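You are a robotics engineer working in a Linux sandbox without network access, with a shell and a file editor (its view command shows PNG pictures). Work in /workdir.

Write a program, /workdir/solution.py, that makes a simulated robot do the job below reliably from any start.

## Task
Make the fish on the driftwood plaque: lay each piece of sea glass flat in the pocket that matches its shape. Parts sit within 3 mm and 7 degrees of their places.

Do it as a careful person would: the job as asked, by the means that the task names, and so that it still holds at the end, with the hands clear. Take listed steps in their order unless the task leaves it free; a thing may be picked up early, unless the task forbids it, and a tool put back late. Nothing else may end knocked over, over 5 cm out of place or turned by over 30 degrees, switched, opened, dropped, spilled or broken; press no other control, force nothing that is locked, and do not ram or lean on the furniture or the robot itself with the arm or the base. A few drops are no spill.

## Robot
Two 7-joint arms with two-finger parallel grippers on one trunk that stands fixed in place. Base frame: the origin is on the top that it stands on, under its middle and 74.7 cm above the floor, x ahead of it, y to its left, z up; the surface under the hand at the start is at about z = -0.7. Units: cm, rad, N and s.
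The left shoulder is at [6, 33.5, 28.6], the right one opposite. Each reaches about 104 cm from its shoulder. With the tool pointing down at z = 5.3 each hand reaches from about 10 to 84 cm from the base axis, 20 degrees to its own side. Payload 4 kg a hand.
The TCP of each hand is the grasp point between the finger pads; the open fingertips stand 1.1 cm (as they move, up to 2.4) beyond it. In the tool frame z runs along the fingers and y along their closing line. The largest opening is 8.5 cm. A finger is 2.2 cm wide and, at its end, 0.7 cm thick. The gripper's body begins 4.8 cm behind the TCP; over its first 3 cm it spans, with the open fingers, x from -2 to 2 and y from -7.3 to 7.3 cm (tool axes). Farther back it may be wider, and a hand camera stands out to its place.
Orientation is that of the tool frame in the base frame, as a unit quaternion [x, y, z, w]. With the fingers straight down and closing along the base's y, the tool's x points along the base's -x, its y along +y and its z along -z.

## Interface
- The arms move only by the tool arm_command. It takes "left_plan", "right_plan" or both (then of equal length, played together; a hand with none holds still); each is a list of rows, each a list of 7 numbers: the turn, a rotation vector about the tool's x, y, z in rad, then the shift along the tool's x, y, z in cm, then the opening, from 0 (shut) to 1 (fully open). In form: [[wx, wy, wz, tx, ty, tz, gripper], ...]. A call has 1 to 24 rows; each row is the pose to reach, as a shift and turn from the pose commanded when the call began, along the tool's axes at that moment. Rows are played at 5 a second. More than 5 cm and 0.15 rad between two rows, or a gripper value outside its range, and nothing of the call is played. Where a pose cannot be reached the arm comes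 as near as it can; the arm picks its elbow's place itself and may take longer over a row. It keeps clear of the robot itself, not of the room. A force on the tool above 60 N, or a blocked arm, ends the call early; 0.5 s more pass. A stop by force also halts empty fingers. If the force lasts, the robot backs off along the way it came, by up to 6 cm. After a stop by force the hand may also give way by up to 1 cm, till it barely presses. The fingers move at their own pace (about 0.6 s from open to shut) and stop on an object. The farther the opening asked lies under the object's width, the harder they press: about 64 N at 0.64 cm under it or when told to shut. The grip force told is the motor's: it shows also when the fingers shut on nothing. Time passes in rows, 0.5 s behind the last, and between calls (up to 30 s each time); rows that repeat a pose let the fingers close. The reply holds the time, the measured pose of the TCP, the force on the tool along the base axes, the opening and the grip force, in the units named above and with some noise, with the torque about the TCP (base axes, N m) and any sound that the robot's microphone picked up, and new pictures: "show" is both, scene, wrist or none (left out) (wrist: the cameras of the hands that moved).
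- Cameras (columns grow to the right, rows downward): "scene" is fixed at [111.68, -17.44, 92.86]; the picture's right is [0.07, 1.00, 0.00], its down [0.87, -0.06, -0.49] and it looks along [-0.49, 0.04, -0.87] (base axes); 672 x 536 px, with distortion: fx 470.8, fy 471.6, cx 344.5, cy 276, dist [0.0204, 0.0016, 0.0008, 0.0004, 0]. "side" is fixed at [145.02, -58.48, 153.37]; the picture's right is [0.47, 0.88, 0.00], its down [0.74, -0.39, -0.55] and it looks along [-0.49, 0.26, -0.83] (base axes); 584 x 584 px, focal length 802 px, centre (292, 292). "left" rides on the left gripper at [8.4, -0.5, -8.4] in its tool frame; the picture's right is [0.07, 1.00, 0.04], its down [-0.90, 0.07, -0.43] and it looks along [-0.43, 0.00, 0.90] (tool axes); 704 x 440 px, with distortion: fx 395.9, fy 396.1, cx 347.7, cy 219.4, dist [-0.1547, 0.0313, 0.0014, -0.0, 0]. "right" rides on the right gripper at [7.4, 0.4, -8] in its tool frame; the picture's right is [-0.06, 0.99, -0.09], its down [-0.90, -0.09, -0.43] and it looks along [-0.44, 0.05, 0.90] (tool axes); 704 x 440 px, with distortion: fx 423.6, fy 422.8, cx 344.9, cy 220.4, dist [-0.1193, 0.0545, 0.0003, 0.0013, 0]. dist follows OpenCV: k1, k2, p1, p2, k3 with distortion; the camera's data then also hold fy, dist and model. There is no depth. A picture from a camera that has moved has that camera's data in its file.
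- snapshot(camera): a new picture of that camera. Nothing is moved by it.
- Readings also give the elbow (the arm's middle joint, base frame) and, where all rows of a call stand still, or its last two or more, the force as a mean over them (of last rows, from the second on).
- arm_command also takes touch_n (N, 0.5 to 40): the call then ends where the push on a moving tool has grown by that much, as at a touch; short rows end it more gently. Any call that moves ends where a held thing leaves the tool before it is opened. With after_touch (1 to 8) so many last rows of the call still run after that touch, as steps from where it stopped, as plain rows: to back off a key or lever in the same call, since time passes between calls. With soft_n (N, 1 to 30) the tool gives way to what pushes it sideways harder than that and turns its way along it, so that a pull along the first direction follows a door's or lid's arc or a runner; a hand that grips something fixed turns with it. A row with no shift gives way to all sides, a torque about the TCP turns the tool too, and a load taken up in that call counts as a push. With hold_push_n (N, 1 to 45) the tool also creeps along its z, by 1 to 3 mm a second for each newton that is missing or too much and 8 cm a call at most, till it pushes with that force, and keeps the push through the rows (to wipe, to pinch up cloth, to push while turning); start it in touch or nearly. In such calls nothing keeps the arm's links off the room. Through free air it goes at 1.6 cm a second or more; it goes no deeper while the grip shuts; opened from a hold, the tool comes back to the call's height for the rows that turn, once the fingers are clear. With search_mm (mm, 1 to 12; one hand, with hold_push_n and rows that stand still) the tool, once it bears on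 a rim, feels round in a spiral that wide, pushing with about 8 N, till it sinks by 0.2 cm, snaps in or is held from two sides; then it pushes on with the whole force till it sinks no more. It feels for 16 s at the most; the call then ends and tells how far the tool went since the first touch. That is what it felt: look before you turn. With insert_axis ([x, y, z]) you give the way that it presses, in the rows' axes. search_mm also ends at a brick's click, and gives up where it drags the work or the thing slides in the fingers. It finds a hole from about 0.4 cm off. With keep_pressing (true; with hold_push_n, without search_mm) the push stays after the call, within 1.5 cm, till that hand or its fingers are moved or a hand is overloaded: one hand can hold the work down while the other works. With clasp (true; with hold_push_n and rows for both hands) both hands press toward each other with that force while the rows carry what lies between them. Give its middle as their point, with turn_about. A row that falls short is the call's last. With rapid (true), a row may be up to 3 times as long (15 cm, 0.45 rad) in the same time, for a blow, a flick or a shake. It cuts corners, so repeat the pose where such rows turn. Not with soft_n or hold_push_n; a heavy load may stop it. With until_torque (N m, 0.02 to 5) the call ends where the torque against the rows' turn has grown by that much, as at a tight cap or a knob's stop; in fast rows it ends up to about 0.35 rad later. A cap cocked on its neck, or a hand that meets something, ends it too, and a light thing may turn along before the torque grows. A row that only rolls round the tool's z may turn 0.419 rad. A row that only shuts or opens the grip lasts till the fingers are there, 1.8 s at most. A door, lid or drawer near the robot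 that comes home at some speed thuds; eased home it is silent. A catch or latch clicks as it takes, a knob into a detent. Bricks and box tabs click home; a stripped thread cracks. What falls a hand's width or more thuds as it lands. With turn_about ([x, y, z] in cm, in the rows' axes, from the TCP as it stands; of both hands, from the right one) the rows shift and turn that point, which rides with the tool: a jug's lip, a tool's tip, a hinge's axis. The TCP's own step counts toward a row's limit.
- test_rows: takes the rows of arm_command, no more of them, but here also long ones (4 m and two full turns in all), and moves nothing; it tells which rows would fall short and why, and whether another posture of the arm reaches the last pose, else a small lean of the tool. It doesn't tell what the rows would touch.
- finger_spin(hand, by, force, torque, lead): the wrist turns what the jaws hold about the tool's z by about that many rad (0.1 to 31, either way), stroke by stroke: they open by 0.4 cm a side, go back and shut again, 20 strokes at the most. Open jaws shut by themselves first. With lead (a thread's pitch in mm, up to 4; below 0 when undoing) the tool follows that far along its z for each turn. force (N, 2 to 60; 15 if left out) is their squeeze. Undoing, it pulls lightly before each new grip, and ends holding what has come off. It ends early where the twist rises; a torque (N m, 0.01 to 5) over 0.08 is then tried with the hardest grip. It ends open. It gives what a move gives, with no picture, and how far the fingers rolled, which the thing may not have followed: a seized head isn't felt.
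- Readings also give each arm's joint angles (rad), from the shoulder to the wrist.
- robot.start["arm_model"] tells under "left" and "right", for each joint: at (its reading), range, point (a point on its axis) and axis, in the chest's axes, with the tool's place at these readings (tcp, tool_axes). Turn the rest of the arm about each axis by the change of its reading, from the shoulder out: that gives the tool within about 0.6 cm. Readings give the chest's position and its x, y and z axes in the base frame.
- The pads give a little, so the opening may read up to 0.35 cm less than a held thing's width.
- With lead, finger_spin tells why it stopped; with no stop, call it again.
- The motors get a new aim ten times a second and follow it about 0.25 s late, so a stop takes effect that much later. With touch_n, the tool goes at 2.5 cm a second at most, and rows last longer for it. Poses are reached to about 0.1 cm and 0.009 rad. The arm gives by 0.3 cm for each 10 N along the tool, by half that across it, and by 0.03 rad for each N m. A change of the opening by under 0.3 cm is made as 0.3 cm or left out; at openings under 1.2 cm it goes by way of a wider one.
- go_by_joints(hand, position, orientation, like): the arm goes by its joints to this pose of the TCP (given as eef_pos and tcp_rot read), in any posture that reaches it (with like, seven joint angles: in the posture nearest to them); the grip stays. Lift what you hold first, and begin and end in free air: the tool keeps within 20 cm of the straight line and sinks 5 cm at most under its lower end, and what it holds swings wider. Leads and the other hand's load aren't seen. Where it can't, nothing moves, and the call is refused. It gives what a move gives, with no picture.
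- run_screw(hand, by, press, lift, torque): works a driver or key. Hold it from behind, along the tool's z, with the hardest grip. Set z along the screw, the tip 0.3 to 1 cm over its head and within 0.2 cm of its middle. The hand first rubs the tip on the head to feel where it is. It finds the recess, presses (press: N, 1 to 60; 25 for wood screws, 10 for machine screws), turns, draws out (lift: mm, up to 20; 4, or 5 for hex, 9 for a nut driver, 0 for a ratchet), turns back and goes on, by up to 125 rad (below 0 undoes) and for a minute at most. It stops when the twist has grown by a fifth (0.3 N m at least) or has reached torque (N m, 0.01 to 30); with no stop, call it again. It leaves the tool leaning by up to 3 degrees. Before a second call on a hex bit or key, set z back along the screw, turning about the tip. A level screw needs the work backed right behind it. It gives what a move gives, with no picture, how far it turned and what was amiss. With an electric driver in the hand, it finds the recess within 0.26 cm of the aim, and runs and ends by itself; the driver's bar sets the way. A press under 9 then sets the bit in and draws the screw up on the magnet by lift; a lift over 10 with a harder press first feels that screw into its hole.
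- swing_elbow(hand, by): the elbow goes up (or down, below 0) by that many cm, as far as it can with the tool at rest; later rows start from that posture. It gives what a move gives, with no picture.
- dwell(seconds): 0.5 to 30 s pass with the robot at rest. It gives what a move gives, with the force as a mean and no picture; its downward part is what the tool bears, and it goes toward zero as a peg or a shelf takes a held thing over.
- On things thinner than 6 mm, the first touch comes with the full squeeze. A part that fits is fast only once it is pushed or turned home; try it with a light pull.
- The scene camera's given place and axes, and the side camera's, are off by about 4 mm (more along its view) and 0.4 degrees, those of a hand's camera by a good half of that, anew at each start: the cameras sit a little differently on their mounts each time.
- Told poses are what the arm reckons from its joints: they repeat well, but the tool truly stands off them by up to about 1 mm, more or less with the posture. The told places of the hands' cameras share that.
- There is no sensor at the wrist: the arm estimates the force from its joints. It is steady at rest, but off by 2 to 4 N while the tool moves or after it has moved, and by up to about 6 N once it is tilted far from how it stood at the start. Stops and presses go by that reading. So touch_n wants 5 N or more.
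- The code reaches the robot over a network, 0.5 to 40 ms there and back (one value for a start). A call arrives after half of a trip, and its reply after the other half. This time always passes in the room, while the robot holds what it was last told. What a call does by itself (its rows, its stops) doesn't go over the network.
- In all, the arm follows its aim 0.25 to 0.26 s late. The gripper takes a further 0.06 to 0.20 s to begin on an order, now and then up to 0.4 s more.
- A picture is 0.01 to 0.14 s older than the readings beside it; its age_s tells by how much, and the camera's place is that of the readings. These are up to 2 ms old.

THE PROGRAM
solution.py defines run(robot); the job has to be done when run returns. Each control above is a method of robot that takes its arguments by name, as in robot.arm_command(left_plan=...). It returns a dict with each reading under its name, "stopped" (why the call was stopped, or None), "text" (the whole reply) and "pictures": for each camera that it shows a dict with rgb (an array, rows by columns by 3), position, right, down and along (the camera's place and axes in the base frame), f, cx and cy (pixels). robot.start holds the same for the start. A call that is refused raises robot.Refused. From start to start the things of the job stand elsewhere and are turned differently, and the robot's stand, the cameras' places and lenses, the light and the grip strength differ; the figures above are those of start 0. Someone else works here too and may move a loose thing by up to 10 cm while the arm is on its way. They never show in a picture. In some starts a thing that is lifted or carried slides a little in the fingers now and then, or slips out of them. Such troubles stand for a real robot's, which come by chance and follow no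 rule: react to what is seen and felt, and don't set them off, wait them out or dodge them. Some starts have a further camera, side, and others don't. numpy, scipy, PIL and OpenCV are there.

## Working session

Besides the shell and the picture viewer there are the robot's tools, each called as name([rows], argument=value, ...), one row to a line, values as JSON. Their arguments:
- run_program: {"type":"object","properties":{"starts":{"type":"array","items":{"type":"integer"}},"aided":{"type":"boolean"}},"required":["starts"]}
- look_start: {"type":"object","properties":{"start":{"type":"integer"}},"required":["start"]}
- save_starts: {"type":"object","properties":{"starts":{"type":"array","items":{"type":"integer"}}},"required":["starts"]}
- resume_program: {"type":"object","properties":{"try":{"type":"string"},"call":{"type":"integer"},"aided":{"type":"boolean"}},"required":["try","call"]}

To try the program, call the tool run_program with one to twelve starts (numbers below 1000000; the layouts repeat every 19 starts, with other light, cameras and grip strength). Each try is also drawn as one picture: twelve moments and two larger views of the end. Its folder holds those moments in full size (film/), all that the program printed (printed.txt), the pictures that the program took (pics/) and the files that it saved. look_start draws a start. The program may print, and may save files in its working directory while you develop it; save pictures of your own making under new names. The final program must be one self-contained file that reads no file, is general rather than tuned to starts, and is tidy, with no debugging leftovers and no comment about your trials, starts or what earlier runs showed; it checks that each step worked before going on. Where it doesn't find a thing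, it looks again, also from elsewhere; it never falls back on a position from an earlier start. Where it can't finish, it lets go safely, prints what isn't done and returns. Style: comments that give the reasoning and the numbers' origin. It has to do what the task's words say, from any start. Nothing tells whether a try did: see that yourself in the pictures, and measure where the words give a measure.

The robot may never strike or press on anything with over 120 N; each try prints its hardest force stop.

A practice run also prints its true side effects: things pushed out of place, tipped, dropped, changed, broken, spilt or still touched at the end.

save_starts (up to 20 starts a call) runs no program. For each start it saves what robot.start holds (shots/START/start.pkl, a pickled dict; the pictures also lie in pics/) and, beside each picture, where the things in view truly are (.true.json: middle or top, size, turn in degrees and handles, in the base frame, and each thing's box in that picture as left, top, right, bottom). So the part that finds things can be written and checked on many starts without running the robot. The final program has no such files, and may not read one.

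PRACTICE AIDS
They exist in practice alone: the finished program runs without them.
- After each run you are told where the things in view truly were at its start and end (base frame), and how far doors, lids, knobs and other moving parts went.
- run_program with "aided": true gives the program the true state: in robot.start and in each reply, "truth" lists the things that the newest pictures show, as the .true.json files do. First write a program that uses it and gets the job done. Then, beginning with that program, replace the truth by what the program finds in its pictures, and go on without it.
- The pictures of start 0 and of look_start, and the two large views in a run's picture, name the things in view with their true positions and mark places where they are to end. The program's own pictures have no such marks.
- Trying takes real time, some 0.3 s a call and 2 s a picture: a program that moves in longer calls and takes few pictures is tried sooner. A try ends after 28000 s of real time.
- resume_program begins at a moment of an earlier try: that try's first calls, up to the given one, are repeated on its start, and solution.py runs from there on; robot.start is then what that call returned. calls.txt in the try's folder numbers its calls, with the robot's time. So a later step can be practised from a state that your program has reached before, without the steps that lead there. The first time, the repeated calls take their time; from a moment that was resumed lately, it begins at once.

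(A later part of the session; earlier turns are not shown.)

```bash
cd /workdir && sed -n 420,440p src/b_view.py; cat src/c_arm.py
```

```text
    def nearest(point):
        closest = [min((blob for blob in blobs if blob.view is view), key=lambda blob: blob.off(point), default=None)
                   for view in views]
        return [blob for blob in blobs if blob in closest and blob.off(point) < 1]

    while blobs:
        place = max(map(blobs[0].place, levels), key=lambda point: sum(1 - blob.off(point) for blob in nearest(point)))
        group = nearest(place)
        blobs = [blob for blob in blobs[1:] if blob not in group]
        if len(group) > 1:
            yield place, group


def locate(place, blobs, views, shapes):
    """The piece at a place, however it lies. No attitude is over 15 degrees from one of 4000 random ones."""
    poses = make_pose(Rotation.random(4000, 0).as_matrix(), place)
    return explain(blobs, views, dict.fromkeys(shapes, poses), ANYHOW)
# ---------------------------------------------------------------------------------------------
# The arms
# ---------------------------------------------------------------------------------------------

FULL_GAP = 8.52       # what the fingers' gap reads at the opening 1
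PAD = 1.1             # half a finger's width
JOINT_SPEED = 0.33    # rad/s of the fastest joint in go_by_joints, timed
TOUCH = 6.0           # the force reading strays by up to 4 N while the tool moves
CARRY = 4.3           # over the table: clears the finished fish (3.2 cm), yet a slip is a short fall

# The robot as balls (x, y, z, radius), sized from pictures of it. The hand's are in tool axes:
# wrist and body, camera and bracket, the housings on both sides, knuckles, fingers.
HAND_BALLS = np.array([(0, 0, -25, 5), (0, 0, -20, 4.3), (0, 0, -15, 4.3), (0, 0, -10, 4.3),
                       (8.5, 0, -9.5, 3.2), (5.3, 2.5, -14.5, 3), (5.3, -2.5, -14.5, 3), (-4, 0, -9.8, 3.2),
                       (0, 4.8, -5, 2.8), (0, -4.8, -5, 2.8), (0, 4, -1.5, 1.6), (0, -4, -1.5, 1.6)])
# The mast's foot, cross plate, leaning pole and head, and the two arms' columns.
STAND_BALLS = np.array([(0, 0, 2, 6), (0, 0, 6, 5), (-12, 0, 82, 10)]
                       + [(x, 0, 10, 3.8) for x in (-9.5, -5.5, -1.5, 2.5, 5.5)]
                       + [(-15.5 * share, 0, 9 + 63 * share, 3) for share in np.linspace(0, 1, 18)]
                       + [(6, y, z, 5.2) for y in (-33, 33) for z in (2, 6, 10, 14, 18, 22)])
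UPPER_ARM_RADII = [7, 6.5, 5.5, 5, 5.5, 6.5, 7]
FOREARM_RADII = [6.5, 5.5, 4.5, 5, 5.5]


def hide_robot(view, arms):
    """Mark the stand, the 11 cm plates under the arms and the arms' balls as hidden."""
    view.hide_balls(np.vstack([STAND_BALLS, *arms]))
    for y in (-33, 33):
        view.hide(at_height([6, y] + 7.8 * compass(8)[1::2], 0))


def down(yaw, pitch=0.0):
    """The tool's axes with the fingers down. A pitch above zero lifts the camera's side."""
    return turn(Z_AXIS, yaw) @ np.diag([-1.0, 1, -1]) @ turn(Y_AXIS, pitch)


def backed(tool, by):
    """A tool's pose lifted along its pads: straight up, unless the closing line slopes."""
    return flat_pose(by * unit(Z_AXIS - tool[2, 1] * tool[:3, 1])) @ tool


def fingertip(gap):
    """How far the fingertips stand beyond the TCP. They swing on an arc, measured by touching a table."""
    return 2.45 - 0.0265 * (gap - 1.45) ** 2


def finger_points(gap, up_to):
    """Points on the edges of each finger's last `up_to` cm, in tool axes. It thickens 0.8 cm from its end."""
    finger = np.array([(x, gap / 2 + y, fingertip(gap) - up) for x in np.linspace(-PAD, PAD, 5)
                       for up in (0, up_to) for y in (0, np.interp(up, [0.8, 1.5, 7], [0.8, 1.4, 4.5]))])
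    return np.array([finger, finger * [1, -1, 1]])


class Chain:
    """Kinematics of one arm, from the model that the robot tells. All methods take stacks."""

    def __init__(self, model, chest, chest_axes):
        self.low, self.high = np.array(model["range"]).T
        self.points = chest + np.array(model["point"]) @ chest_axes
        self.axes = np.array(model["axis"]) @ chest_axes
        self.tool = make_pose((np.array(model["tool_axes"]) @ chest_axes).T, chest + model["tcp"] @ chest_axes)
        # Restate the model for all joints at zero. The arm then points straight up, its axes along z and y.
        self.tool, self.points, self.axes = (part[0] for part in self.forward(-np.array([model["at"]])))
        self.sign = np.sign(self.axes[:, 1] + self.axes[:, 2])
        self.upper, self.fore, self.hand = np.diff([*self.points[[1, 3, 5], 2], self.tool[2, 3]])
        self.shoulder = at_height(self.points[0, :2], self.points[1, 2])

    def forward(self, joints):
        """The tool's pose, and a point and the direction of each joint's axis."""
        motion = np.tile(np.eye(4), (len(joints), 1, 1))
        points, axes = [], []
        for point, axis, angles in zip(self.points, self.axes, joints.T):
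            points.append(motion[:, :3, :3] @ point + motion[:, :3, 3])
            axes.append(motion[:, :3, :3] @ axis)
            motion[:, :3, :3] = motion[:, :3, :3] @ turn(axis, angles)
            motion[:, :3, 3] = points[-1] - motion[:, :3, :3] @ point
        return motion @ self.tool, np.stack(points, 1), np.stack(axes, 1)

    def inverse(self, poses, swivel):
        """Elbow-up joint angles with the third joint at `swivel`, and whether they reach the poses.

        The closed form ignores the links' small sideways offsets; aiming off by the miss removes them.
        """
        aim = poses[:, :3, 3] - self.hand * poses[:, :3, 2] - self.shoulder
        third = np.broadcast_to(swivel * self.sign[2], len(poses))
        for _ in range(4):
            cosine = (length(aim) ** 2 - self.upper ** 2 - self.fore ** 2) / (2 * self.upper * self.fore)
            elbow = np.arccos(np.clip(cosine, -1, 1))
            ahead, aside = self.fore * np.sin(elbow) * [np.cos(third), np.sin(third)]
            out = np.sqrt(np.maximum(length(aim[:, :2]) ** 2 - aside ** 2, 0))
            lean = np.arctan2(out, aim[:, 2]) - np.arctan2(ahead, self.upper + self.fore * np.cos(elbow))
            heading = np.arctan2(aim[:, 1], aim[:, 0]) - np.arctan2(aside, out)
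            arm = turn(Z_AXIS, heading) @ turn(Y_AXIS, lean) @ turn(Z_AXIS, third) @ turn(Y_AXIS, elbow)
            wrist = arm.transpose(0, 2, 1) @ poses[:, :3, :3] @ self.tool[:3, :3].T
            twist, roll = np.arctan2(wrist[:, 1, 2], wrist[:, 0, 2]), np.arctan2(wrist[:, 2, 1], -wrist[:, 2, 0])
            bend = np.arccos(np.clip(wrist[:, 2, 2], -1, 1))
            flip = np.abs(twist) > np.pi / 2
            joints = self.sign * wrap(np.column_stack([heading, lean, third, elbow, twist + np.pi * flip,
                                                       np.where(flip, -bend, bend), roll + np.pi * flip]))
            miss = poses[:, :3, 3] - self.forward(joints)[0][:, :3, 3]
            aim = aim + miss
        return joints, (length(miss) < 0.1) & (self.leeway(joints) > 0.3) & (elbow > 0.3)

    def leeway(self, joints):
        """How far the joints are from their limits, where 1 is what corrections of a few cm may use up."""
        return (np.minimum(joints - self.low, self.high - joints) / [0.2, 0.08, 0.08, 0.07, 0.2, 0.08, 0.25]).min(1)

    def balls(self, joints):
        """Centres and radii of the balls that hold the arm, the hand's last."""
        tool, points, _ = self.forward(joints)
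        upper = np.linspace(points[:, 1], points[:, 3], len(UPPER_ARM_RADII), axis=1)
        fore = np.linspace(points[:, 3], points[:, 5], len(FOREARM_RADII) + 1, axis=1)[:, 1:]
        return (np.concatenate([upper, fore, apply(tool, HAND_BALLS[:, :3])], 1),
                np.concatenate([UPPER_ARM_RADII, FOREARM_RADII, HAND_BALLS[:, 3]]))


class Hand:
    """One arm with its gripper and camera: moves that are checked, and planned clear of the room."""

    def __init__(self, name, robot, readings, room):
        self.name, self.robot, self.readings, self.room = name, robot, readings, room
        self.chain = Chain(readings["arm_model"][name], np.array(readings["chest position"]),
                           np.array(readings["chest axes"]))
        self.camera = np.linalg.inv(self.pose) @ View(readings["pictures"][name]).told
        self.mount = np.eye(4)          # the camera's true pose in its told one
        self.aim = self.pose            # as commanded; rows are reckoned from it
        self.gap = FULL_GAP             # as commanded
        self.load = None                # the held piece, with its pose in tool axes
        self.grip = None                # on that piece
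        self.white = None               # the tint that the pockets' floors have in this camera
        self.other = None
        self.parked = False

    def read(self, what):
        return np.array(self.readings[f"{self.name}_{what}"], float)

    @property
    def pose(self):
        return make_pose(Rotation.from_quat(self.read("tcp_rot")).as_matrix(), self.read("eef_pos"))

    @property
    def joints(self):
        return self.read("joint angles")

    @property
    def tips(self):
        """The point between the fingertips."""
        return apply(self.pose, fingertip(self.gap) * Z_AXIS)

    @property
    def squeezes(self):
        """Anything rigid between the fingers is pressed with some 20 N or more."""
        return self.read("grip_force") > 6

    def body(self, joints=None):
        centres, radii = self.chain.balls((self.joints if joints is None else joints)[None])
        return np.column_stack([centres[0], radii])

    def call(self, control, aim, **arguments):
        """Run a control that should bring the tool to `aim`. If it ends early, the arm aims at where it got."""
        try:
            reply = control(**arguments)
        except self.robot.Refused as refusal:
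            raise Setback(f"the {self.name} arm refused: {refusal}") from refusal
        self.readings.update(reply)
        arrived = not reply["stopped"] and length(self.pose[:3, 3] - aim[:3, 3]) < 0.6
        self.aim = aim if arrived else self.pose
        if self.load and not self.squeezes:
            raise Setback(f"the {self.load.shape.name} slipped out of the fingers")
        return arrived

    # Short, straight moves

    def play(self, steps, **options):
        rows = [[*map(float, step[3:]), *map(float, step[:3]), float(self.gap / FULL_GAP)] for step in steps]
        options[f"{self.name}_plan"] = rows
        return self.call(self.robot.arm_command, self.aim @ step_pose(steps[-1]), **options)

    def steps_to(self, goals, pace):
        """Rows through some poses, `pace` cm apart if the 24 rows of a call allow it."""
        steps = [np.zeros(6)]
        for goal in goals:
            step = step_between(self.aim, goal)
            change = step - steps[-1]
            count = min(int(max(length(change[:3]) / pace, length(change[3:]) / 0.1)) + 1, 24 // len(goals))
            steps += list(np.linspace(steps[-1], step, count + 1)[1:])
        return steps[1:]

    def move(self, *goals):
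        if not self.play(self.steps_to(goals, 1.2)):
            raise Setback(f"the {self.name} hand fell short: {self.readings['stopped']}")

    def feel_to(self, goal, pace):
        """Go till something is touched. A stop lags by 0.25 s, which adds up to 4 N for each mm a row."""
        self.play(self.steps_to([goal], pace), touch_n=TOUCH)

    def set_gap(self, gap):
        self.gap = min(gap, FULL_GAP)
        self.play(np.zeros((3, 6)))

    def let_go(self):
        """Open the fingers a little and lift them clear."""
        self.load = None
        if self.pose[2, 3] > self.aim[2, 3] + 0.08:     # the arm is sprung, and would drive the fingers down
            self.move(raised(self.aim, self.pose[2, 3] - self.aim[2, 3]))
        self.set_gap(self.read("finger_gap") + RELEASE)
        self.move(backed(self.aim, 1.0), backed(self.aim, CARRY))

    def sees_glass(self, view, point, hue):
        """Whether a point is tinted: by 0.09 or more through any of the glass, by under 0.04 in an empty pocket."""
        return (view.tint_at(point + at_height(0.5 * compass(8), 0)) - self.white) @ hue > 0.05

    def look(self):
        """A picture at rest, with the robot marked as hidden. Empty fingers open, out of the way."""
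        if not self.load:
            self.gap = FULL_GAP
        self.play(np.zeros((2, 6)), show="wrist")
        view = View(self.readings["pictures"][self.name], self.mount)
        hide_robot(view, [self.other.body(), self.body()[:len(UPPER_ARM_RADII)]])
        for finger in finger_points(self.read("finger_gap"), 7.0):
            view.hide(apply(self.pose, finger), 0.1)
        return view

    # Long moves

    def risk(self, joints, other_joints):
        """What postures cost, in seconds worth spending to avoid them; infinite where they collide."""
        centres, radii = self.chain.balls(joints)
        fixed = np.vstack([STAND_BALLS, self.other.body(other_joints), [*self.chain.shoulder, UPPER_ARM_RADII[0]]])
        moving, sizes = centres[:, 3:], radii[3:]       # the first three never leave the shoulder
        gaps = (cdist(moving.reshape(-1, 3), fixed[:, :3]) - fixed[:, 3]).min(1).reshape(moving.shape[:2]) - sizes
        gap = gaps.min(1)
        clear = (gap > 0.3) & ((moving[..., 2] - sizes).min(1) > self.room.ground)
        # Costs rise steeply ahead of each limit, so that a plan survives the corrections made on the way.
        tight = np.interp(gap, [0.3, 1, 3], [40, 6, 0]) + np.interp(self.chain.leeway(joints), [0.3, 1], [30, 0])
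        return np.where(clear, tight + self.room.risk(centres, radii), np.inf)

    def postures(self, chains):
        """For chains of nearby tool poses: the best posture at each chain's first pose, and its cost."""
        shape = chains.shape[:2]
        best, least = np.zeros((shape[0], 7)), np.full(shape[0], np.inf)
        other_joints = self.other.rest()
        for swivel in (0, 0.4, -0.4, 0.8, -0.8):
            joints, reached = self.chain.inverse(chains.reshape(-1, 4, 4), swivel)
            cost = np.full(len(joints), np.inf)
            if reached.any():
                cost[reached] = self.risk(joints[reached], other_joints) + 8 * abs(swivel)
            joints, cost = joints.reshape(*shape, 7), cost.reshape(shape).max(1)
            better = (cost < least) & (np.ptp(joints, axis=1).max(1) < 0.6)
            best[better], least[better] = joints[better, 0], cost[better]
        return best, least

    def rest(self):
        """A posture out of the other arm's way: upper arm upright, the hand 55 cm up, facing ahead if there is room."""
        if self.parked:
            return self.joints
        headings = np.linspace(-1.2, 1.2, 25)
        joints = self.chain.sign * [(heading, 0, 0, 1.05, 0, 1.9, 0) for heading in headings]
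        joints[:, 6] = self.joints[6]
        return joints[np.argmin(self.room.risk(*self.chain.balls(joints)) + 4 * np.abs(headings))]

    def park(self):
        self.travel(self.rest())
        self.parked = True

    def reach(self, chains, extra_costs=0):
        """Go to the first pose of the cheapest chain, with the other arm out of the way."""
        joints, cost = self.postures(chains)
        if not np.isfinite(cost.min()):
            raise Setback(f"the {self.name} hand can't get there")
        self.other.park()
        self.travel(joints[np.argmin(cost + extra_costs + travel_time(self.joints, joints))])

    def travel(self, goal):
        if travel_time(self.joints, goal) < 0.02:
            return
        self.parked = False
        for stop in self.route(goal):
            # go_by_joints refuses wide arcs; 1.1 rad of the long links bulges by under 20 cm.
            legs = int(np.abs(stop - self.joints)[:6].max() / 1.1) + 1
            for joints in np.linspace(self.joints, stop, legs + 1)[1:]:
                pose = self.chain.forward(joints[None])[0][0]
                if not self.call(self.robot.go_by_joints, pose, hand=self.name, position=pose[:3, 3].tolist(),
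                                 orientation=Rotation.from_matrix(pose[:3, :3]).as_quat().tolist(),
                                 like=joints.tolist()):
                    raise Setback(f"the {self.name} arm fell short: {self.readings['stopped']}")

    def route(self, goal):
        """The cheapest postures to pass through. Legs are only checked once they lie on the best way so far."""
        ends = np.array([self.joints, goal])
        low_points = self.load.solid if self.load else finger_points(self.gap, 0)

        def height(joints):
            return apply(self.chain.forward(joints)[0], low_points.reshape(-1, 3))[..., 2].min(1)

        def risk(joints):
            heights = height(joints)
            fall = 0.3 * np.maximum(heights - self.room.ground - CARRY, 0) * bool(self.load)
            return np.where(heights > floor, self.risk(joints, self.other.joints) + fall, np.inf)

        floor = min(*height(ends), self.room.ground + CARRY) - 0.5
        direct = np.linspace(*ends, 7)
        level = self.chain.forward(direct)[0]
        level[:, 2, 3] = np.linspace(*level[[0, -1], 2, 3], 7)
        lifts = [0, 1.5, 4, 9, 16, 25]
        stops, reached = self.chain.inverse(np.vstack([raised(level, by) for by in lifts]),
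                                            np.tile(direct[:, 2], len(lifts)))
        chance = np.random.default_rng(0)
        for detours in (0, 40, 120):        # where no lift will do, try postures scattered about the direct way
            scattered = np.repeat(direct, detours, 0) + chance.normal(0, 0.35, (7 * detours, 7)) * [1, 1, 1, 1, 1, 1, 3]
            nodes = np.vstack([stops[reached], np.clip(scattered, self.chain.low + 0.1, self.chain.high - 0.1), direct])
            nodes = np.vstack([ends, nodes[np.isfinite(risk(nodes))]])
            cost = travel_time(nodes[:, None], nodes) + 1.0       # each stop takes about a second
            checked = set()
            while len(checked) < 1500:
                total, before = dijkstra(np.where(np.isfinite(cost), cost, 0), indices=0, return_predecessors=True)
                if not np.isfinite(total[1]):
                    break
                way = [1]
                while way[0]:
                    way.insert(0, before[way[0]])
                legs = set(zip(way, way[1:])) - checked
                if not legs:
                    return nodes[way[1:]]
                for first, last in legs:
                    between = np.linspace(nodes[first], nodes[last], int(cost[first, last] * 8))[1:]
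                    cost[first, last] *= 1 + risk(between).mean() / 2
                checked |= legs
        raise Setback(f"no clear way for the {self.name} arm")


def travel_time(start, end):
    return np.abs(end - start).max(-1) / JOINT_SPEED


# ---------------------------------------------------------------------------------------------
# The room
# ---------------------------------------------------------------------------------------------

class Room:
    """What is known of the surroundings: where the table is bare, and where no wall can be."""

    CELL = 0.5
    LOW = 3.5           # the finished fish is lower than this
    TALL = 12.0         # anything unknown and wider than a piece may be as high as a mug

    def __init__(self):
        self.ground = -0.7          # as the robot's description gives it, till it has been measured
        self.grid = plan_grid([30, 0], 85, self.CELL)
        self.hull = np.zeros((0, 2))
        self.to_clutter = self.to_low = self.to_tall = np.full(self.grid.shape[:2], 99, np.float32)
        self.to_table = np.zeros(self.grid.shape[:2], np.float32)

    def include(self, centres, radii):
        """Note discs as free of walls. Walls are flat, so whatever lies between the discs is free too."""
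        rims = np.reshape(centres, (-1, 1, 3))[..., :2] + np.reshape(radii, (-1, 1, 1)) * compass(8)
        self.hull = plan_hull(np.vstack([self.hull, *rims]), 0.5)

    def cells(self, points):
        return (points[..., :2] - self.grid[0, 0]) / self.CELL

    def lookup(self, chart, points):
        column, row = np.moveaxis(np.clip(np.rint(self.cells(points)), 0, len(chart) - 1).astype(int), -1, 0)
        return chart[row, column]

    def distance_to(self, mask):
        return np.minimum(cv2.distanceTransform(np.uint8(~mask), cv2.DIST_L2, 5), 200) * self.CELL

    def bare_cells(self, views):
        """Where most views show a wide stretch without sharp edges. Shadows are soft, things are not."""
        votes = np.zeros(self.grid.shape[:2])
        for view in views:
            image = np.dstack([view.light, view.tint])
            detail = cv2.GaussianBlur(image, (0, 0), 0.8) - cv2.GaussianBlur(image, (0, 0), 3)
            sharpness = length(np.dstack(np.gradient(detail, axis=(0, 1))))
            # 0.012 is a sharp step of 7 % in brightness; the median tells the picture's grain.
            edges = cv2.dilate(np.uint8(sharpness > max(0.012, 3.5 * np.median(sharpness))) * 255, np.ones((3, 3)))
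            pixels = view.project(at_height(self.grid, self.ground))
            shown = view.shows(pixels)
            smooth = cv2.morphologyEx(np.uint8(shown & (sample(edges, pixels, 255) == 0)), cv2.MORPH_OPEN, np.ones((3, 3)))
            _, labels, stats, _ = cv2.connectedComponentsWithStats(smooth, connectivity=4)
            wide = (stats[labels, cv2.CC_STAT_AREA] * self.CELL ** 2 > 250) & (smooth > 0)      # more than a saucer
            votes += np.where(wide, 1.01, -1.0) * shown
        return votes > 0

    def chart(self, bare, plaque, known):
        """Chart the table around the plaque, and what stands on it besides the `known` polygons."""
        _, labels = cv2.connectedComponents(np.uint8(bare), connectivity=4)
        around = labels[bare & (outside(plaque, self.grid) < 8)]
        self.to_table = self.distance_to(np.isin(labels, around))
        to_known = np.min([outside(polygon, self.grid) for polygon in [plaque, *known]], 0)
        clutter = ~bare & (to_known > 2)        # parallax and shadow widen each thing
        self.to_clutter = self.distance_to(self.distance_to(~clutter) > 1.2) - 0.7
        self.to_low = np.minimum(self.to_clutter, to_known)
        for *centre, radius in STAND_BALLS[STAND_BALLS[:, 2] < 11]:
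            clutter &= length(self.grid - centre[:2]) > radius + 5
        self.to_tall = self.distance_to(self.distance_to(~clutter) > 4) - 4

    def risk(self, centres, radii):
        """The cost of balls that stand out into the unknown, or come near things. The fingers' balls may."""
        beyond = np.maximum(outside(self.hull, centres) + radii, 0).max(1)
        heights = centres[..., 2] - self.ground
        tall = radii - np.maximum(self.lookup(self.to_tall, centres) - 3, heights - self.TALL)
        low = radii - np.hypot(np.maximum(self.lookup(self.to_low, centres) - 1, 0), np.maximum(heights - self.LOW, 0))
        return 0.3 * beyond + 0.1 * beyond ** 2 + 5 * tall.max(1).clip(0) + 40 * low[:, :-2].max(1).clip(0)
```

```bash
cd /workdir && cat src/d_grip.py src/z_dev.py
```

```text
# ---------------------------------------------------------------------------------------------
# Grips
# ---------------------------------------------------------------------------------------------

ENTRY = 1.1           # the gap exceeds a piece's width by this much on the way down to it
RELEASE = 0.4         # and by this much to let go of it between its neighbours
SQUEEZE = 0.45        # asked under the width, which presses with 20 to 40 N
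DEPTHS = (0.45, 0.05, -0.3)       # of the fingers past a piece's middle: on a flat top, in a pocket, among others
RELAY_COST = 45       # costs are seconds; laying a piece down and taking it again lasts about so long


class Pinch:
    """Where two pads hold a piece best when they close along a direction in its plane.

    Skew is how far the line between the two contacts is off their normals: the friction that the
    grip needs. It is taken at its worst for a hand that is up to 3 mm out of place.
    """

    def __init__(self, shape, closing):
        ends = np.roll(shape.outline, -1, 0)
        counts = (length(ends - shape.outline) / 0.1).astype(int) + 1
        points = np.vstack([np.linspace(*side, endpoint=False) for side in zip(shape.outline, ends, counts)])
        outward = np.repeat(normals(shape.outline), counts, 0)
        across = np.array([closing[1], -closing[0]])
        offsets = np.linspace(-1.8, 1.8, 37)
        skews, depths = [], []
        for offset in offsets:
            aside = np.abs(points @ across - offset)
            depth = np.where(aside < PAD, points @ closing, np.nan)
            first, second = depth > np.nanmax(depth) - 0.004, depth < np.nanmin(depth) + 0.004
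            # A pad's face pushes along the closing line, its edge along the normal of the glass.
            push = np.where(aside[:, None] < PAD - 0.1, closing, outward)
            lines = unit(points[first, None] - points[second])
            straight = np.minimum(np.abs((lines * push[first, None]).sum(2)), np.abs((lines * push[second]).sum(2)))
            skews.append(np.arccos(min(straight.max(), 1)))
            depths.append((np.nanmin(depth), np.nanmax(depth)))
        skews = maximum_filter1d(skews, 7) + 0.03 * np.abs(offsets)
        best = np.argmin(skews)
        self.yaw = np.arctan2(-closing[0], closing[1])
        self.middle = offsets[best] * across + np.mean(depths[best]) * closing
        self.width, self.skew = np.ptp(depths[best]), skews[best]
        self.on_a_side = np.abs(normals(shape.core) @ closing).max() > 1 - 1e-6     # which keeps it from turning
        self.cost = 60 * self.skew + 8 * (not self.on_a_side)


class Grip:
    """A pinch, and the way in which the hand stands to it.

    The hand comes from the piece's face, or so many quarter turns round the closing line. It leans
    by `pitch` from there, and its fingers reach `depth` cm past the middle of the glass.
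    """

    def __init__(self, pinch, half_turns, quarters, pitch, depth):
        self.pinch, self.pitch = pinch, quarters * np.pi / 2 + pitch
        lean = turn(Y_AXIS, pitch)
        # The more the hand leans, the more it holds with the pads' lower corners.
        holding = lean @ [-PAD * np.clip(pitch / 0.7, -1, 1), 0, fingertip(pinch.width)]
        reach = (finger_points(pinch.width, 0) @ lean[2]).max()
        # The tool's pose in the piece's frame.
        self.tool = (make_pose(down(pinch.yaw + half_turns * np.pi, quarters * np.pi / 2), at_height(pinch.middle, 0))
                     @ make_pose(lean, [-holding[0], 0, depth - reach]))
        self.cost = 12 * abs(pitch) + 30 * (DEPTHS[0] - depth) * (abs(pitch) + (depth < 0))
        self.rest = None        # the piece's pose when it is let go of over the level 0

    def fingers(self, extra=0.0, up_to=0.0):
        """Points on the fingers' ends, in the piece's frame, when they are open by `extra` more than its width."""
        return apply(self.tool, finger_points(self.pinch.width + extra, up_to).reshape(-1, 3))

    def find_rest(self, shape):
        """Lean the hand till the piece is face up, or as near to that as the table allows.

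        A piece that was taken face down then stands on one end, and must be past its tipping point.
        """
        underside = shape.solid[shape.solid[:, 2] < 0]
        for limit in np.linspace(1.2, 0.6, 13):
            rot = down(0, np.clip(self.pitch, -limit, limit)) @ self.tool[:3, :3].T
            rest = make_pose(rot, -(shape.solid @ rot[2]).min() * Z_AXIS)
            foot = rot @ underside[np.argmin(underside @ rot[2])]
            # A foot that is off to one side lets the piece roll first, which uses up some of its lean.
            tipping = 1.0 if rot[2, 2] > 0.9 else foot[0] * np.sign(rot[0, 2]) - 0.1 * abs(foot[1])
            if tipping < 0:
                break
            if ((apply(rest @ self.tool, HAND_BALLS[:, :3])[:, 2] > HAND_BALLS[:, 3] + 0.5).all()
                    and apply(rest, self.fingers())[:, 2].min() > 0.15):
                self.rest = rest
                self.cost += 5 * (rest[2, 3] - shape.height / 2) + 100 * max(0.25 - tipping, 0)
                return
        if self.tool[2, 2] > 0.7:       # it stays face down, but gets to where it can be turned over
            self.rest = shape.rests[-1]
            self.cost += 2 * RELAY_COST


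class Grips:
    """The ways to hold one piece."""

    def __init__(self, shape):
        self.shape = shape
        pinches = [Pinch(shape, closing) for closing in np.vstack([normals(shape.core), compass(36)[:18]])]
        self.pinches = [pinch for pinch in pinches if pinch.skew < 0.45 and pinch.width + ENTRY < FULL_GAP]
        # For the pocket: upright, one pad flat on a side, the fingertips 1.5 mm short of the wood.
        self.square = self.make([pinch for pinch in self.pinches if pinch.on_a_side and pinch.skew < 0.1],
                                [0], [0], DEPTHS[1])

    def make(self, pinches, quarters, pitches, depth):
        grips = [Grip(*way, depth) for way in itertools.product(pinches, (0, 1), quarters, pitches)]
        for grip in grips:
            grip.find_rest(self.shape)
        return [grip for grip in grips if grip.rest is not None]

    @cache
    def rough(self, quarters, depth):
        """For fetching a piece that lies in an awkward place, or so many quarter turns from face up."""
        return self.make(self.pinches, {-quarters, quarters}, np.linspace(-0.6, 1.05, 12), depth)


# ======================= development logging (not part of the final program) =======================
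import pickle as _pk, time as _tm, sys as _sys, traceback as _tb
np.set_printoptions(precision=3, suppress=True, linewidth=200)
_L = dict(log=None, job=None, n=0, t=0)
def _p(*a):
    print('%6.1f' % _L['t'], *a, file=_L['log'], flush=True)
def _ps(p): return '(%.2f %.2f %.2f %.1f)' % (*p[:3, 3], np.degrees(yaw_of(p)))
def _who(): return '<'.join(f.name for f in _tb.extract_stack()[::-1] if f.name[0] not in '_<' and f.name not in ('call', 'play', 'run', 'work', 'wrapped'))[:50]
class _Robot:
    def __init__(s, r): s._r = r; s.start = r.start; s.Refused = r.Refused
    def __getattr__(s, name):
        def _f(**kw):
            try: r = getattr(s._r, name)(**kw)
            except s.Refused as e: _p('REFUSED', name, e); raise
            _L['t'] = r.get('t', _L['t'])
            h = kw.get('hand') or ('left' if 'left_plan' in kw else 'right' if 'right_plan' in kw else None)
            if h:
                extra = 'dq %.2f' % np.abs(np.array(kw['like']) - r[h + '_joint angles']).max() if 'like' in kw else 'q3 %.2f' % r[h + '_joint angles'][2]
                _p('  .', name[:3], h[0], _who(), r[h + '_eef_pos'], 'F', r[h + '_contact_force'], 'gap', r[h + '_finger_gap'], r[h + '_grip_force'], extra, (r['stopped'] or '')[:70], {k: v for k, v in r.items() if 'sound' in k or 'heard' in k} or '')
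            _L['last'] = r
            return r
        return _f
def _wrap(owner, name, after):
    f = getattr(owner, name) if owner else globals()[name]
    def wrapped(*a, **k):
        t = _tm.time(); r = f(*a, **k); after(r, _tm.time() - t, *a, **k); return r
    if owner: setattr(owner, name, wrapped)
    else: globals()[name] = wrapped
def _init(r, dt, v, pic, *a): v._pic = pic; v._n = -1
def _save(v, hand=None):
    j = _L['job']; _L['n'] += 1; v._n = _L['n']
    pic = dict(v._pic); pic['rgb'] = cv2.imencode('.png', np.asarray(pic['rgb']))[1]
    pc = lambda p: (p.shape.index, p.pose, p.hue, p.agreement, p.zoom)
    _pk.dump(dict(pic=pic, pose=v.pose, hidden=cv2.imencode('.png', v.hidden)[1], who=_who(), hand=hand and hand.name, tool=hand and hand.pose, gap=hand and hand.read('finger_gap'),
                  load=hand and hand.load and pc(hand.load), plaque=j.plaque, scale=j.scale, ground=j.room.ground, placed=[pc(p) for p in j.placed.values()], loose=[pc(p) for p in j.loose],
                  truth=_L['last'].get('truth')), open('v%03d.pkl' % v._n, 'wb'))
    _p('VIEW', v._n, _who())
_wrap(View, '__init__', _init)
_wrap(Hand, 'look', lambda v, dt, h, *a, **k: _save(v, h))
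_wrap(Job, 'fixed_views', lambda vs, dt, j: [_save(v) for v in vs])
_wrap(None, 'search_plaque', lambda r, dt, *a: _p('search_plaque %.2f' % r[0], _ps(r[1]), '%.3f t%.1f' % (r[2], dt)))
_wrap(None, 'fit_plaque', lambda r, dt, v, g, *a: _p('fit_plaque v%d agree %.2f vis %.2f' % (v._n, r.agreement, r.visible), step_between(g, r.pose)))
_wrap(None, 'solve_mounts', lambda r, dt, *a: _p('mounts', *[step_between(np.eye(4), m) for m in r[0]], _ps(r[1]), 'scale %.4f' % r[2], r[3]))
def _fg(r, dt, v, sh, hue, g, *a):
    w = _who()
    if 'explain' not in w: _p('fit_glass', w, 'v%d agree %.2f vis %.2f' % (v[0]._n, r.agreement, r.visible), step_between(g, r.pose))
_wrap(None, 'fit_glass', _fg)
_wrap(Job, 'note_pieces', lambda r, dt, j, v, *a: _p('seen v%d t%.1f' % (v._n, dt), *['#%d%s:%.2f%s' % (p.shape.index, _ps(p.pose), p.agreement, '' if p.pose[2, 2] > .9 else ' UP%.1f' % p.pose[2, 2]) for p in r]))
def _pl(r, dt, j, ps):
    if len(ps) > 1: _p('loose', *['#%d(%.0f,%.0f):%.2f*%d' % (p.shape.index, *p.pose[:2, 3], p.agreement, n) for p, n in j.loose.items()])
    _p('PLAN #%d %s cost %.1f w %.2f gripcost %.1f lean %.2f t%.1f' % (r.piece.shape.index, r.hand.name, r.cost, r.grip.pinch.width, r.grip.cost, r.grip.pitch, dt), 'grasp', _ps(r.grasp), '' if r.direct else 'RELAY')
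_wrap(Job, 'plan', _pl)
_wrap(None, 'locate', lambda p, dt, *a: _p('locate #%d' % p.shape.index, _ps(p.pose), 'tilt %.0f agree %.2f t%.1f' % (np.degrees(np.arccos(p.pose[2, 2])), p.agreement, dt)))
_wrap(Job, 'inspect', lambda r, dt, j, h, p: _p('INSPECTED', _who(), p, 'strays', [s.shape.index for s in j.strays], 'empty', j.empty))
_wrap(Hand, 'route', lambda r, dt, *a: (len(r) > 2 or dt > 1) and _p('route', len(r), 't%.1f' % dt))
_wrap(Hand, 'feel_to', lambda r, dt, h, g, *a: _p('FEEL', _who(), bool(h.readings['stopped']), 'rest', step_between(h.pose, g)[:3]))
def _sv(r, dt, j, *a):
    R = j.room; im = np.dstack([j.bare * 120 + (R.to_table == 0) * 100, (R.to_clutter > 0) * 200, (R.to_tall < 0) * 255]).astype(np.uint8)
    cv2.polylines(im, [np.int32(R.cells(R.hull))], True, (255, 255, 255))
    for p, n in j.loose.items(): cv2.putText(im, str(p.shape.index), tuple(np.int32(R.cells(p.pose[:2, 3])) + [-3, 3]), 0, .35, (0, 0, 0) if p in j.sure() else (255, 0, 255))
    cv2.imwrite('chart.png', im)
_wrap(Job, 'survey', _sv)
_wrap(Job, '__init__', lambda r, dt, j, *a: _L.update(job=j))
_run = run
_print = print
def print(*a, **k):
    if 'file' not in k: _p('PRINT', *a)
    _print(*a, **k)
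def run(robot):
    _L['log'] = open('dev.log', 'w'); t = _tm.time()
    try: _run(_Robot(robot))
    except Exception: _p(_tb.format_exc()); raise
    finally: _print('sim %.0f s, real %.0f s, cpu %.0f s' % (_L['t'], _tm.time() - t, _tm.process_time()))
```

```bash
cd /workdir && sed -n 1,290p src/e_job.py
```

```text
# ---------------------------------------------------------------------------------------------
# The job
# ---------------------------------------------------------------------------------------------

# A hand camera looks 26 degrees off the tool's axis, so at this pitch it looks straight down.
CAMERA_DOWN = 0.45
# From the seat: up to carrying height and aside, so that the camera sees the pocket past the piece.
BESIDE_POCKET = flat_pose([-4.3, 0, -2.9])
SCALES = (0.94, 1, 1.06)      # sizes vary by some percent; the search refines the best of these
PLAQUE_SCORE = 0.2    # the plaque matches its pattern by about 0.35, other things by under 0.18
TRIES = 8             # for each piece


@dataclass
class Plan:
    cost: float
    hand: Hand
    piece: Piece
    grip: Grip
    direct: bool            # straight to the pocket, or to a free spot to be gripped anew

    @property
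    def grasp(self):
        return self.piece.pose @ self.grip.tool


def cheapest(plans):
    return min(plans, key=lambda plan: plan.cost)


def from_above(tools):
    """Chains of poses: at carrying height over each of these, then down at it."""
    return np.stack([raised(tools, CARRY), tools], -3).reshape(-1, 2, 4, 4)


def from_beside(seats):
    return np.stack([seats @ BESIDE_POCKET, seats], -3).reshape(-1, 2, 4, 4)


class Job:
    def __init__(self, robot):
        self.robot, self.room = robot, Room()
        readings = dict(robot.start)
        self.hands = [Hand(name, robot, readings, self.room) for name in ("left", "right")]
        for hand, other in zip(self.hands, self.hands[::-1]):
            hand.other = other
        for balls in [STAND_BALLS] + [hand.body() for hand in self.hands]:
            self.room.include(balls[:, :3], balls[:, 3])
        self.fixed_cameras = [name for name in robot.start["pictures"] if name not in ("left", "right")]
        self.plaque = self.scale = self.bare = None
        self.shapes, self.grips = [], []
        self.loose = {}         # piece that rests on the table: how many views have shown it there
        self.strays = []        # pieces that have come to lie on or against something
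        self.placed = {}        # pocket's number: piece
        self.tries = [0] * len(RIMS)

    @property
    def empty(self):
        return [index for index in range(len(RIMS)) if index not in self.placed]

    @property
    def border(self):
        return footprint(self.plaque, PLAQUE_OUTLINE * self.scale)

    def seated(self):
        """The placed pieces, where the plaque now puts them."""
        return [replace(piece, pose=self.plaque @ piece.shape.home) for piece in self.placed.values()]

    def forget(self, piece):
        self.loose.pop(piece, None)
        self.strays = [stray for stray in self.strays if stray is not piece]

    # Looking

    def fixed_views(self):
        views = [View(self.robot.snapshot(camera=name)["pictures"][name]) for name in self.fixed_cameras]
        for view in views:
            hide_robot(view, [hand.body() for hand in self.hands])
            self.room.include(view.pose[:3, 3], 0)
        return views

    def handiest(self, point):
        """The hand whose shoulder is nearest to 45 cm from a point, the middle of its upright reach."""
        return min(self.hands, key=lambda hand: abs(length(point[:2] - hand.chain.shoulder[:2]) - 45) + 8 * hand.parked)

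    def look_at(self, hand, point, distance, yaw=None, pitch=0.3):
        """A picture that has a point near its middle, from about this attitude of the tool if the arm can take it.

        At the yaw 0 the camera is on the shoulder's side; from there the wrist can turn on by 5 rad.
        """
        tools, costs = [], []
        heading = np.arctan2(*(point - hand.chain.shoulder)[1::-1])
        asides = at_height(np.vstack([[0, 0], 0.2 * distance * compass(6)]), 0)
        for turned, pitched, aside in itertools.product(np.linspace(-3, 3, 21), np.linspace(-0.8, 0.4, 7), asides):
            rot = down(heading + (yaw or 0) + turned, pitch + pitched)
            tools.append([make_pose(rot, point + aside - rot @ apply(hand.camera, distance * Z_AXIS))])
            costs.append(8 * aside.any() + (6 * abs(pitched) if yaw is None else 20 * turned ** 2 + 30 * abs(pitched)))
        hand.reach(np.array(tools), costs)
        return hand.look()

    def find_plaque(self):
        """Find the plaque roughly: by the fixed cameras, else with the arms drawn back and by the hands' too."""
        ahead = flat_pose([35, 0, self.room.ground + PLAQUE_HEIGHT])        # the middle of both hands' reach
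        views = self.fixed_views() + [hand.look() for hand in self.hands if hand.parked]
        score, self.plaque, self.scale = max((search_plaque(view, ahead, 45, 180, SCALES, self.empty) for view in views),
                                             key=lambda match: match[0])
        if score < PLAQUE_SCORE:
            raise Setback("the plaque is not in sight")
        self.room.include(at_height(self.border, 0), 10)

    def calibrate(self, turned):
        """Show the plaque to each hand's camera from three sides.

        Turning the hand tells a camera's sideways error, pitching it the error along the tool, and
        changing the distance tells the plaque's scale from its height. Returns the views.
        """
        views, sightings = [], []
        for hand in sorted(self.hands, key=lambda hand: length(hand.pose[:2, 3] - self.plaque[:2, 3])):
            for yaw, pitch, distance in ((0.2, CAMERA_DOWN, 34), (1.6, 0, 22), (2.9, 0.3, 24)):
                view = self.look_at(hand, self.plaque[:3, 3], distance, yaw + turned, pitch)
                _, guess, seeming = search_plaque(view, self.plaque, 12, 30, SCALES, self.empty)
                # A plaque of another scale looks the same from a distance in proportion.
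                guess[:3, 3] += (guess[:3, 3] - view.pose[:3, 3]) * (self.scale / seeming - 1)
                fit = fit_plaque(view, guess, self.scale, self.empty, [1, 1, 1, 0.03, 0.03, 0.05], [0.6, 0.4, 0.2, 0.1])
                views.append((hand, view))
                if fit.agreement > 0.6:
                    sightings.append((self.hands.index(hand), view.told, np.linalg.inv(view.pose) @ fit.pose))
                    floors = at_height([centroid(rim) for rim in RIMS[1:5]], -POCKET_DEPTH) * self.scale
                    hand.white = view.tint_at(apply(fit.pose, floors))
            hand.park()
            views.append((hand, hand.look()))
        if len(sightings) < 5:
            raise Setback("the hands' cameras don't show the plaque clearly")
        mounts, self.plaque, self.scale, misfits = solve_mounts(sightings, self.scale)
        if misfits.max() > 0.2:
            raise Setback("the views of the plaque disagree")
        for hand, mount in zip(self.hands, mounts):
            hand.mount = mount
        for hand, view in views:
            view.pose = view.told @ hand.mount
        self.room.ground = self.plaque[2, 3] - PLAQUE_HEIGHT * self.scale
        return [view for _, view in views]

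    def survey(self, attempt):
        """Find the plaque, calibrate on it, and chart the table and the pieces. Each attempt looks from new sides."""
        if attempt:
            self.park()
        self.find_plaque()
        views = self.calibrate(0.5 * attempt) + self.fixed_views()
        self.shapes = [Shape(index, self.scale) for index in range(len(RIMS))]
        self.grips = [Grips(shape) for shape in self.shapes]
        self.bare = self.room.bare_cells(views)
        for view in sorted(views, key=lambda view: view.zoom(self.plaque[:3, 3])):
            self.note_pieces(view)

    def note_pieces(self, view):
        """Bring the list of loose pieces up to date with a view, and return those that it shows."""
        shapes = [self.shapes[index] for index in self.empty]
        level = self.room.ground + GLASS_HEIGHT * self.scale / 2
        seen = [recognise(blob, shapes, self.room.ground) for blob in tinted_blobs(view, level)
                if shapes and 0 < outside(self.border, blob.place(level)) < 70 and view.overlooks(blob.place(level))]
        # Close up, the right shape agrees by 0.85 or more as a rule, and a wrong one by about 0.6.
        seen = [piece for piece in seen if piece.agreement > (0.7 if piece.zoom > CLOSE else 0.5)]

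        def worth(piece):
            return piece.zoom * piece.agreement ** 4 * (piece.shape in shapes)

        for old in list(self.loose):
            in_view = view.overlooks(old.place) and view.shows(view.project(apply(old.pose, old.shape.solid * 1.4))).all()
            if in_view and all(length(piece.place - old.place) > 2.5 for piece in seen):
                self.loose[old] -= 1
                if self.loose[old] < 0 or view.zoom(old.place) > CLOSE:
                    del self.loose[old]
        for piece in sorted(seen, key=worth):
            same = [old for old in self.loose if length(piece.place - old.place) < 2.5]
            best = piece if piece.zoom > CLOSE else max([piece] + same, key=worth)
            self.loose[best] = min(1 + sum([self.loose.pop(old) for old in same]), 3)
        self.room.chart(self.bare, self.border, [piece.outline for piece in self.sure()])
        return [piece for piece in seen if piece in self.loose]

    def sure(self):
        """The loose pieces that are really there: off the table's level a thing seems elsewhere in each view."""
        return [piece for piece, count in self.loose.items() if piece.agreement > 0.6 and (count > 1 or piece.zoom > CLOSE)]

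    def wanted(self):
        """The pieces to choose the next one from. Strays come first, as they may cover a pocket."""
        def still_open(pieces):
            return [piece for piece in pieces if piece.shape.index in self.empty and self.tries[piece.shape.index] < TRIES]

        return still_open(self.strays) or still_open(
            piece for piece in self.sure() if self.room.lookup(self.room.to_table, piece.place) < 8)

    def search(self):
        """Look for missing pieces: from afar, closely at doubtful things, on the plaque, then all over the table."""
        self.park()
        for view in self.fixed_views() + [hand.look() for hand in self.hands]:
            self.note_pieces(view)
        doubtful = [piece.place for piece in sorted(self.loose, key=lambda piece: -piece.agreement)]
        on_plaque = apply(self.plaque, at_height(PLAQUE_OUTLINE * 0.6, 0))
        around = at_height(self.plaque[:2, 3] + np.vstack([25 * compass(6), 50 * compass(10)]), self.room.ground)
        for point in [*doubtful, *on_plaque, *around]:
            if self.wanted() or not self.empty:
                return
            with reporting():
                if outside(self.border, point) < 0:
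                    self.inspect(self.handiest(point), point)
                elif self.room.lookup(self.room.to_table, point) < 5:
                    self.note_pieces(self.look_at(self.handiest(point), point, 28))

    def see_plaque(self, view, focus=None):
        """Follow the plaque in a hand's picture. Returns its pose there, or None if it is too far from where it was."""
        for lost in (False, True):
            guess = search_plaque(view, self.plaque, 3, 10, [self.scale], self.empty)[1] if lost else self.plaque
            fish = [apply(guess @ piece.shape.home, piece.shape.solid) for piece in self.placed.values()]
            fit = fit_plaque(view.without(fish, 0.15), guess, self.scale, self.empty,
                             [0.3, 0.3, 0.05, 0.002, 0.002, 0.02], [0.6, 0.4] * lost + [0.3, 0.15, 0.08], focus)
            if fit.agreement > 0.6:
                self.plaque = flat_pose([*fit.pose[:2, 3], self.plaque[2, 3]], yaw_of(fit.pose))
                return fit.pose
        score, pose, _ = max((search_plaque(fixed, self.plaque, 15, 45, [self.scale], self.empty)
                              for fixed in self.fixed_views()), key=lambda match: match[0])
        moved = length(footprint(pose, PLAQUE_OUTLINE * self.scale) - self.border).max()
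        if score > PLAQUE_SCORE / 2 and moved > 1.5:        # half may be hidden, and these cameras err by 1 cm
            self.plaque = pose
        return None

    def lies_home(self, hand, views, piece):
        """Whether pictures show a piece within the task's 3 mm and 7 degrees of its place."""
        home = replace(piece, pose=self.plaque @ piece.shape.home)
        seen = refit(home, views, LYING if len(views) == 1 else ANYHOW)
        off = step_between(home.pose, seen.pose)
        return (seen.agreement > 0.4 and any(hand.sees_glass(view, home.place, piece.hue) for view in views)
                and length(off[:3]) < 0.3 and length(off[3:]) < np.radians(7) and seen.top < home.top + POCKET_DEPTH / 2)

    def inspect(self, hand, point):
        """Look at a place from three sides, and make out the pieces around it however they lie."""
        views = [self.look_at(hand, point, 23, yaw, 0.0) for yaw in (0.8, 2.9, 5.0)]
        for view in views:
            if outside(self.border, point) > 0 or self.see_plaque(view) is not None:
                break
        for piece in self.seated():
            if length(piece.place - point) < 1.5 and not self.lies_home(hand, views, piece):
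                del self.placed[piece.shape.index]
        flat = [piece for view in views for piece in self.note_pieces(view) if piece.agreement > 0.85]
        self.strays = [piece for piece in self.strays if length(piece.place - point) > 7]
        level = self.plaque[2, 3]
        blobs = [blob for view in views for blob in tinted_blobs(view, level)
                 if hand.sees_glass(view, blob.place(level), blob.hue)
                 and not any(blob.off(piece.place) < 1.2 and blob.hue @ piece.hue > 0.7 for piece in self.seated() + flat)]
        for place, group in triangulate(blobs, level + np.arange(-1.5, 2.6, 0.25)):
            if not self.empty:
                break
            piece = locate(place, group, views, [self.shapes[index] for index in self.empty])
            if self.lies_home(hand, views, piece):
                self.placed[piece.shape.index] = piece
            elif piece.agreement > 0.5:
                for old in [*self.loose, *self.strays]:
                    if length(old.place - piece.place) < 2:
                        self.forget(old)
                self.strays.append(piece)

    def look_after(self, hand, point):
        """See what has become of the piece that was last at a point."""
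        if not any(piece.agreement > 0.85 and length(piece.place[:2] - point[:2]) < 4
                   for piece in self.note_pieces(hand.look())):
            self.inspect(self.handiest(point), at_height(point[:2], self.plaque[2, 3]))

    def check_fish(self):
        """Look at each half of the fish from above, and more closely at any piece that seems out of place."""
        for side in (-1, 1):
            for _ in range(2):
                point = apply(self.plaque, side * 7 * X_AXIS)
                hand = self.handiest(point)
                view = self.look_at(hand, point, 26, pitch=CAMERA_DOWN)
                if self.see_plaque(view) is not None:
                    break
            for piece in self.seated():
                if piece.shape.home[0, 3] * side > 0 and not self.lies_home(hand, [view], piece):
                    self.inspect(hand, piece.place)

    # Planning

    def finger_room(self, piece, grips, extra, up_to):
        """The least room (cm) that the fingers' last `up_to` cm have at each grip, when open by `extra`."""
        points = apply(piece.pose, np.array([grip.fingers(extra, up_to) for grip in grips]))
        blocks = [(other.outline, other.top) for other in self.sure() + self.strays + self.seated()
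                  if other is not piece and length(other.place - piece.place) < 12] + [(self.border, self.plaque[2, 3])]
        room = np.where(points[..., 2] > self.room.ground + 0.1, self.room.lookup(self.room.to_clutter, points).clip(0.3), -9)
        for polygon, top in blocks:
            room = np.where(points[..., 2] > top + 0.1, room, np.minimum(room, outside(polygon, points)))
```

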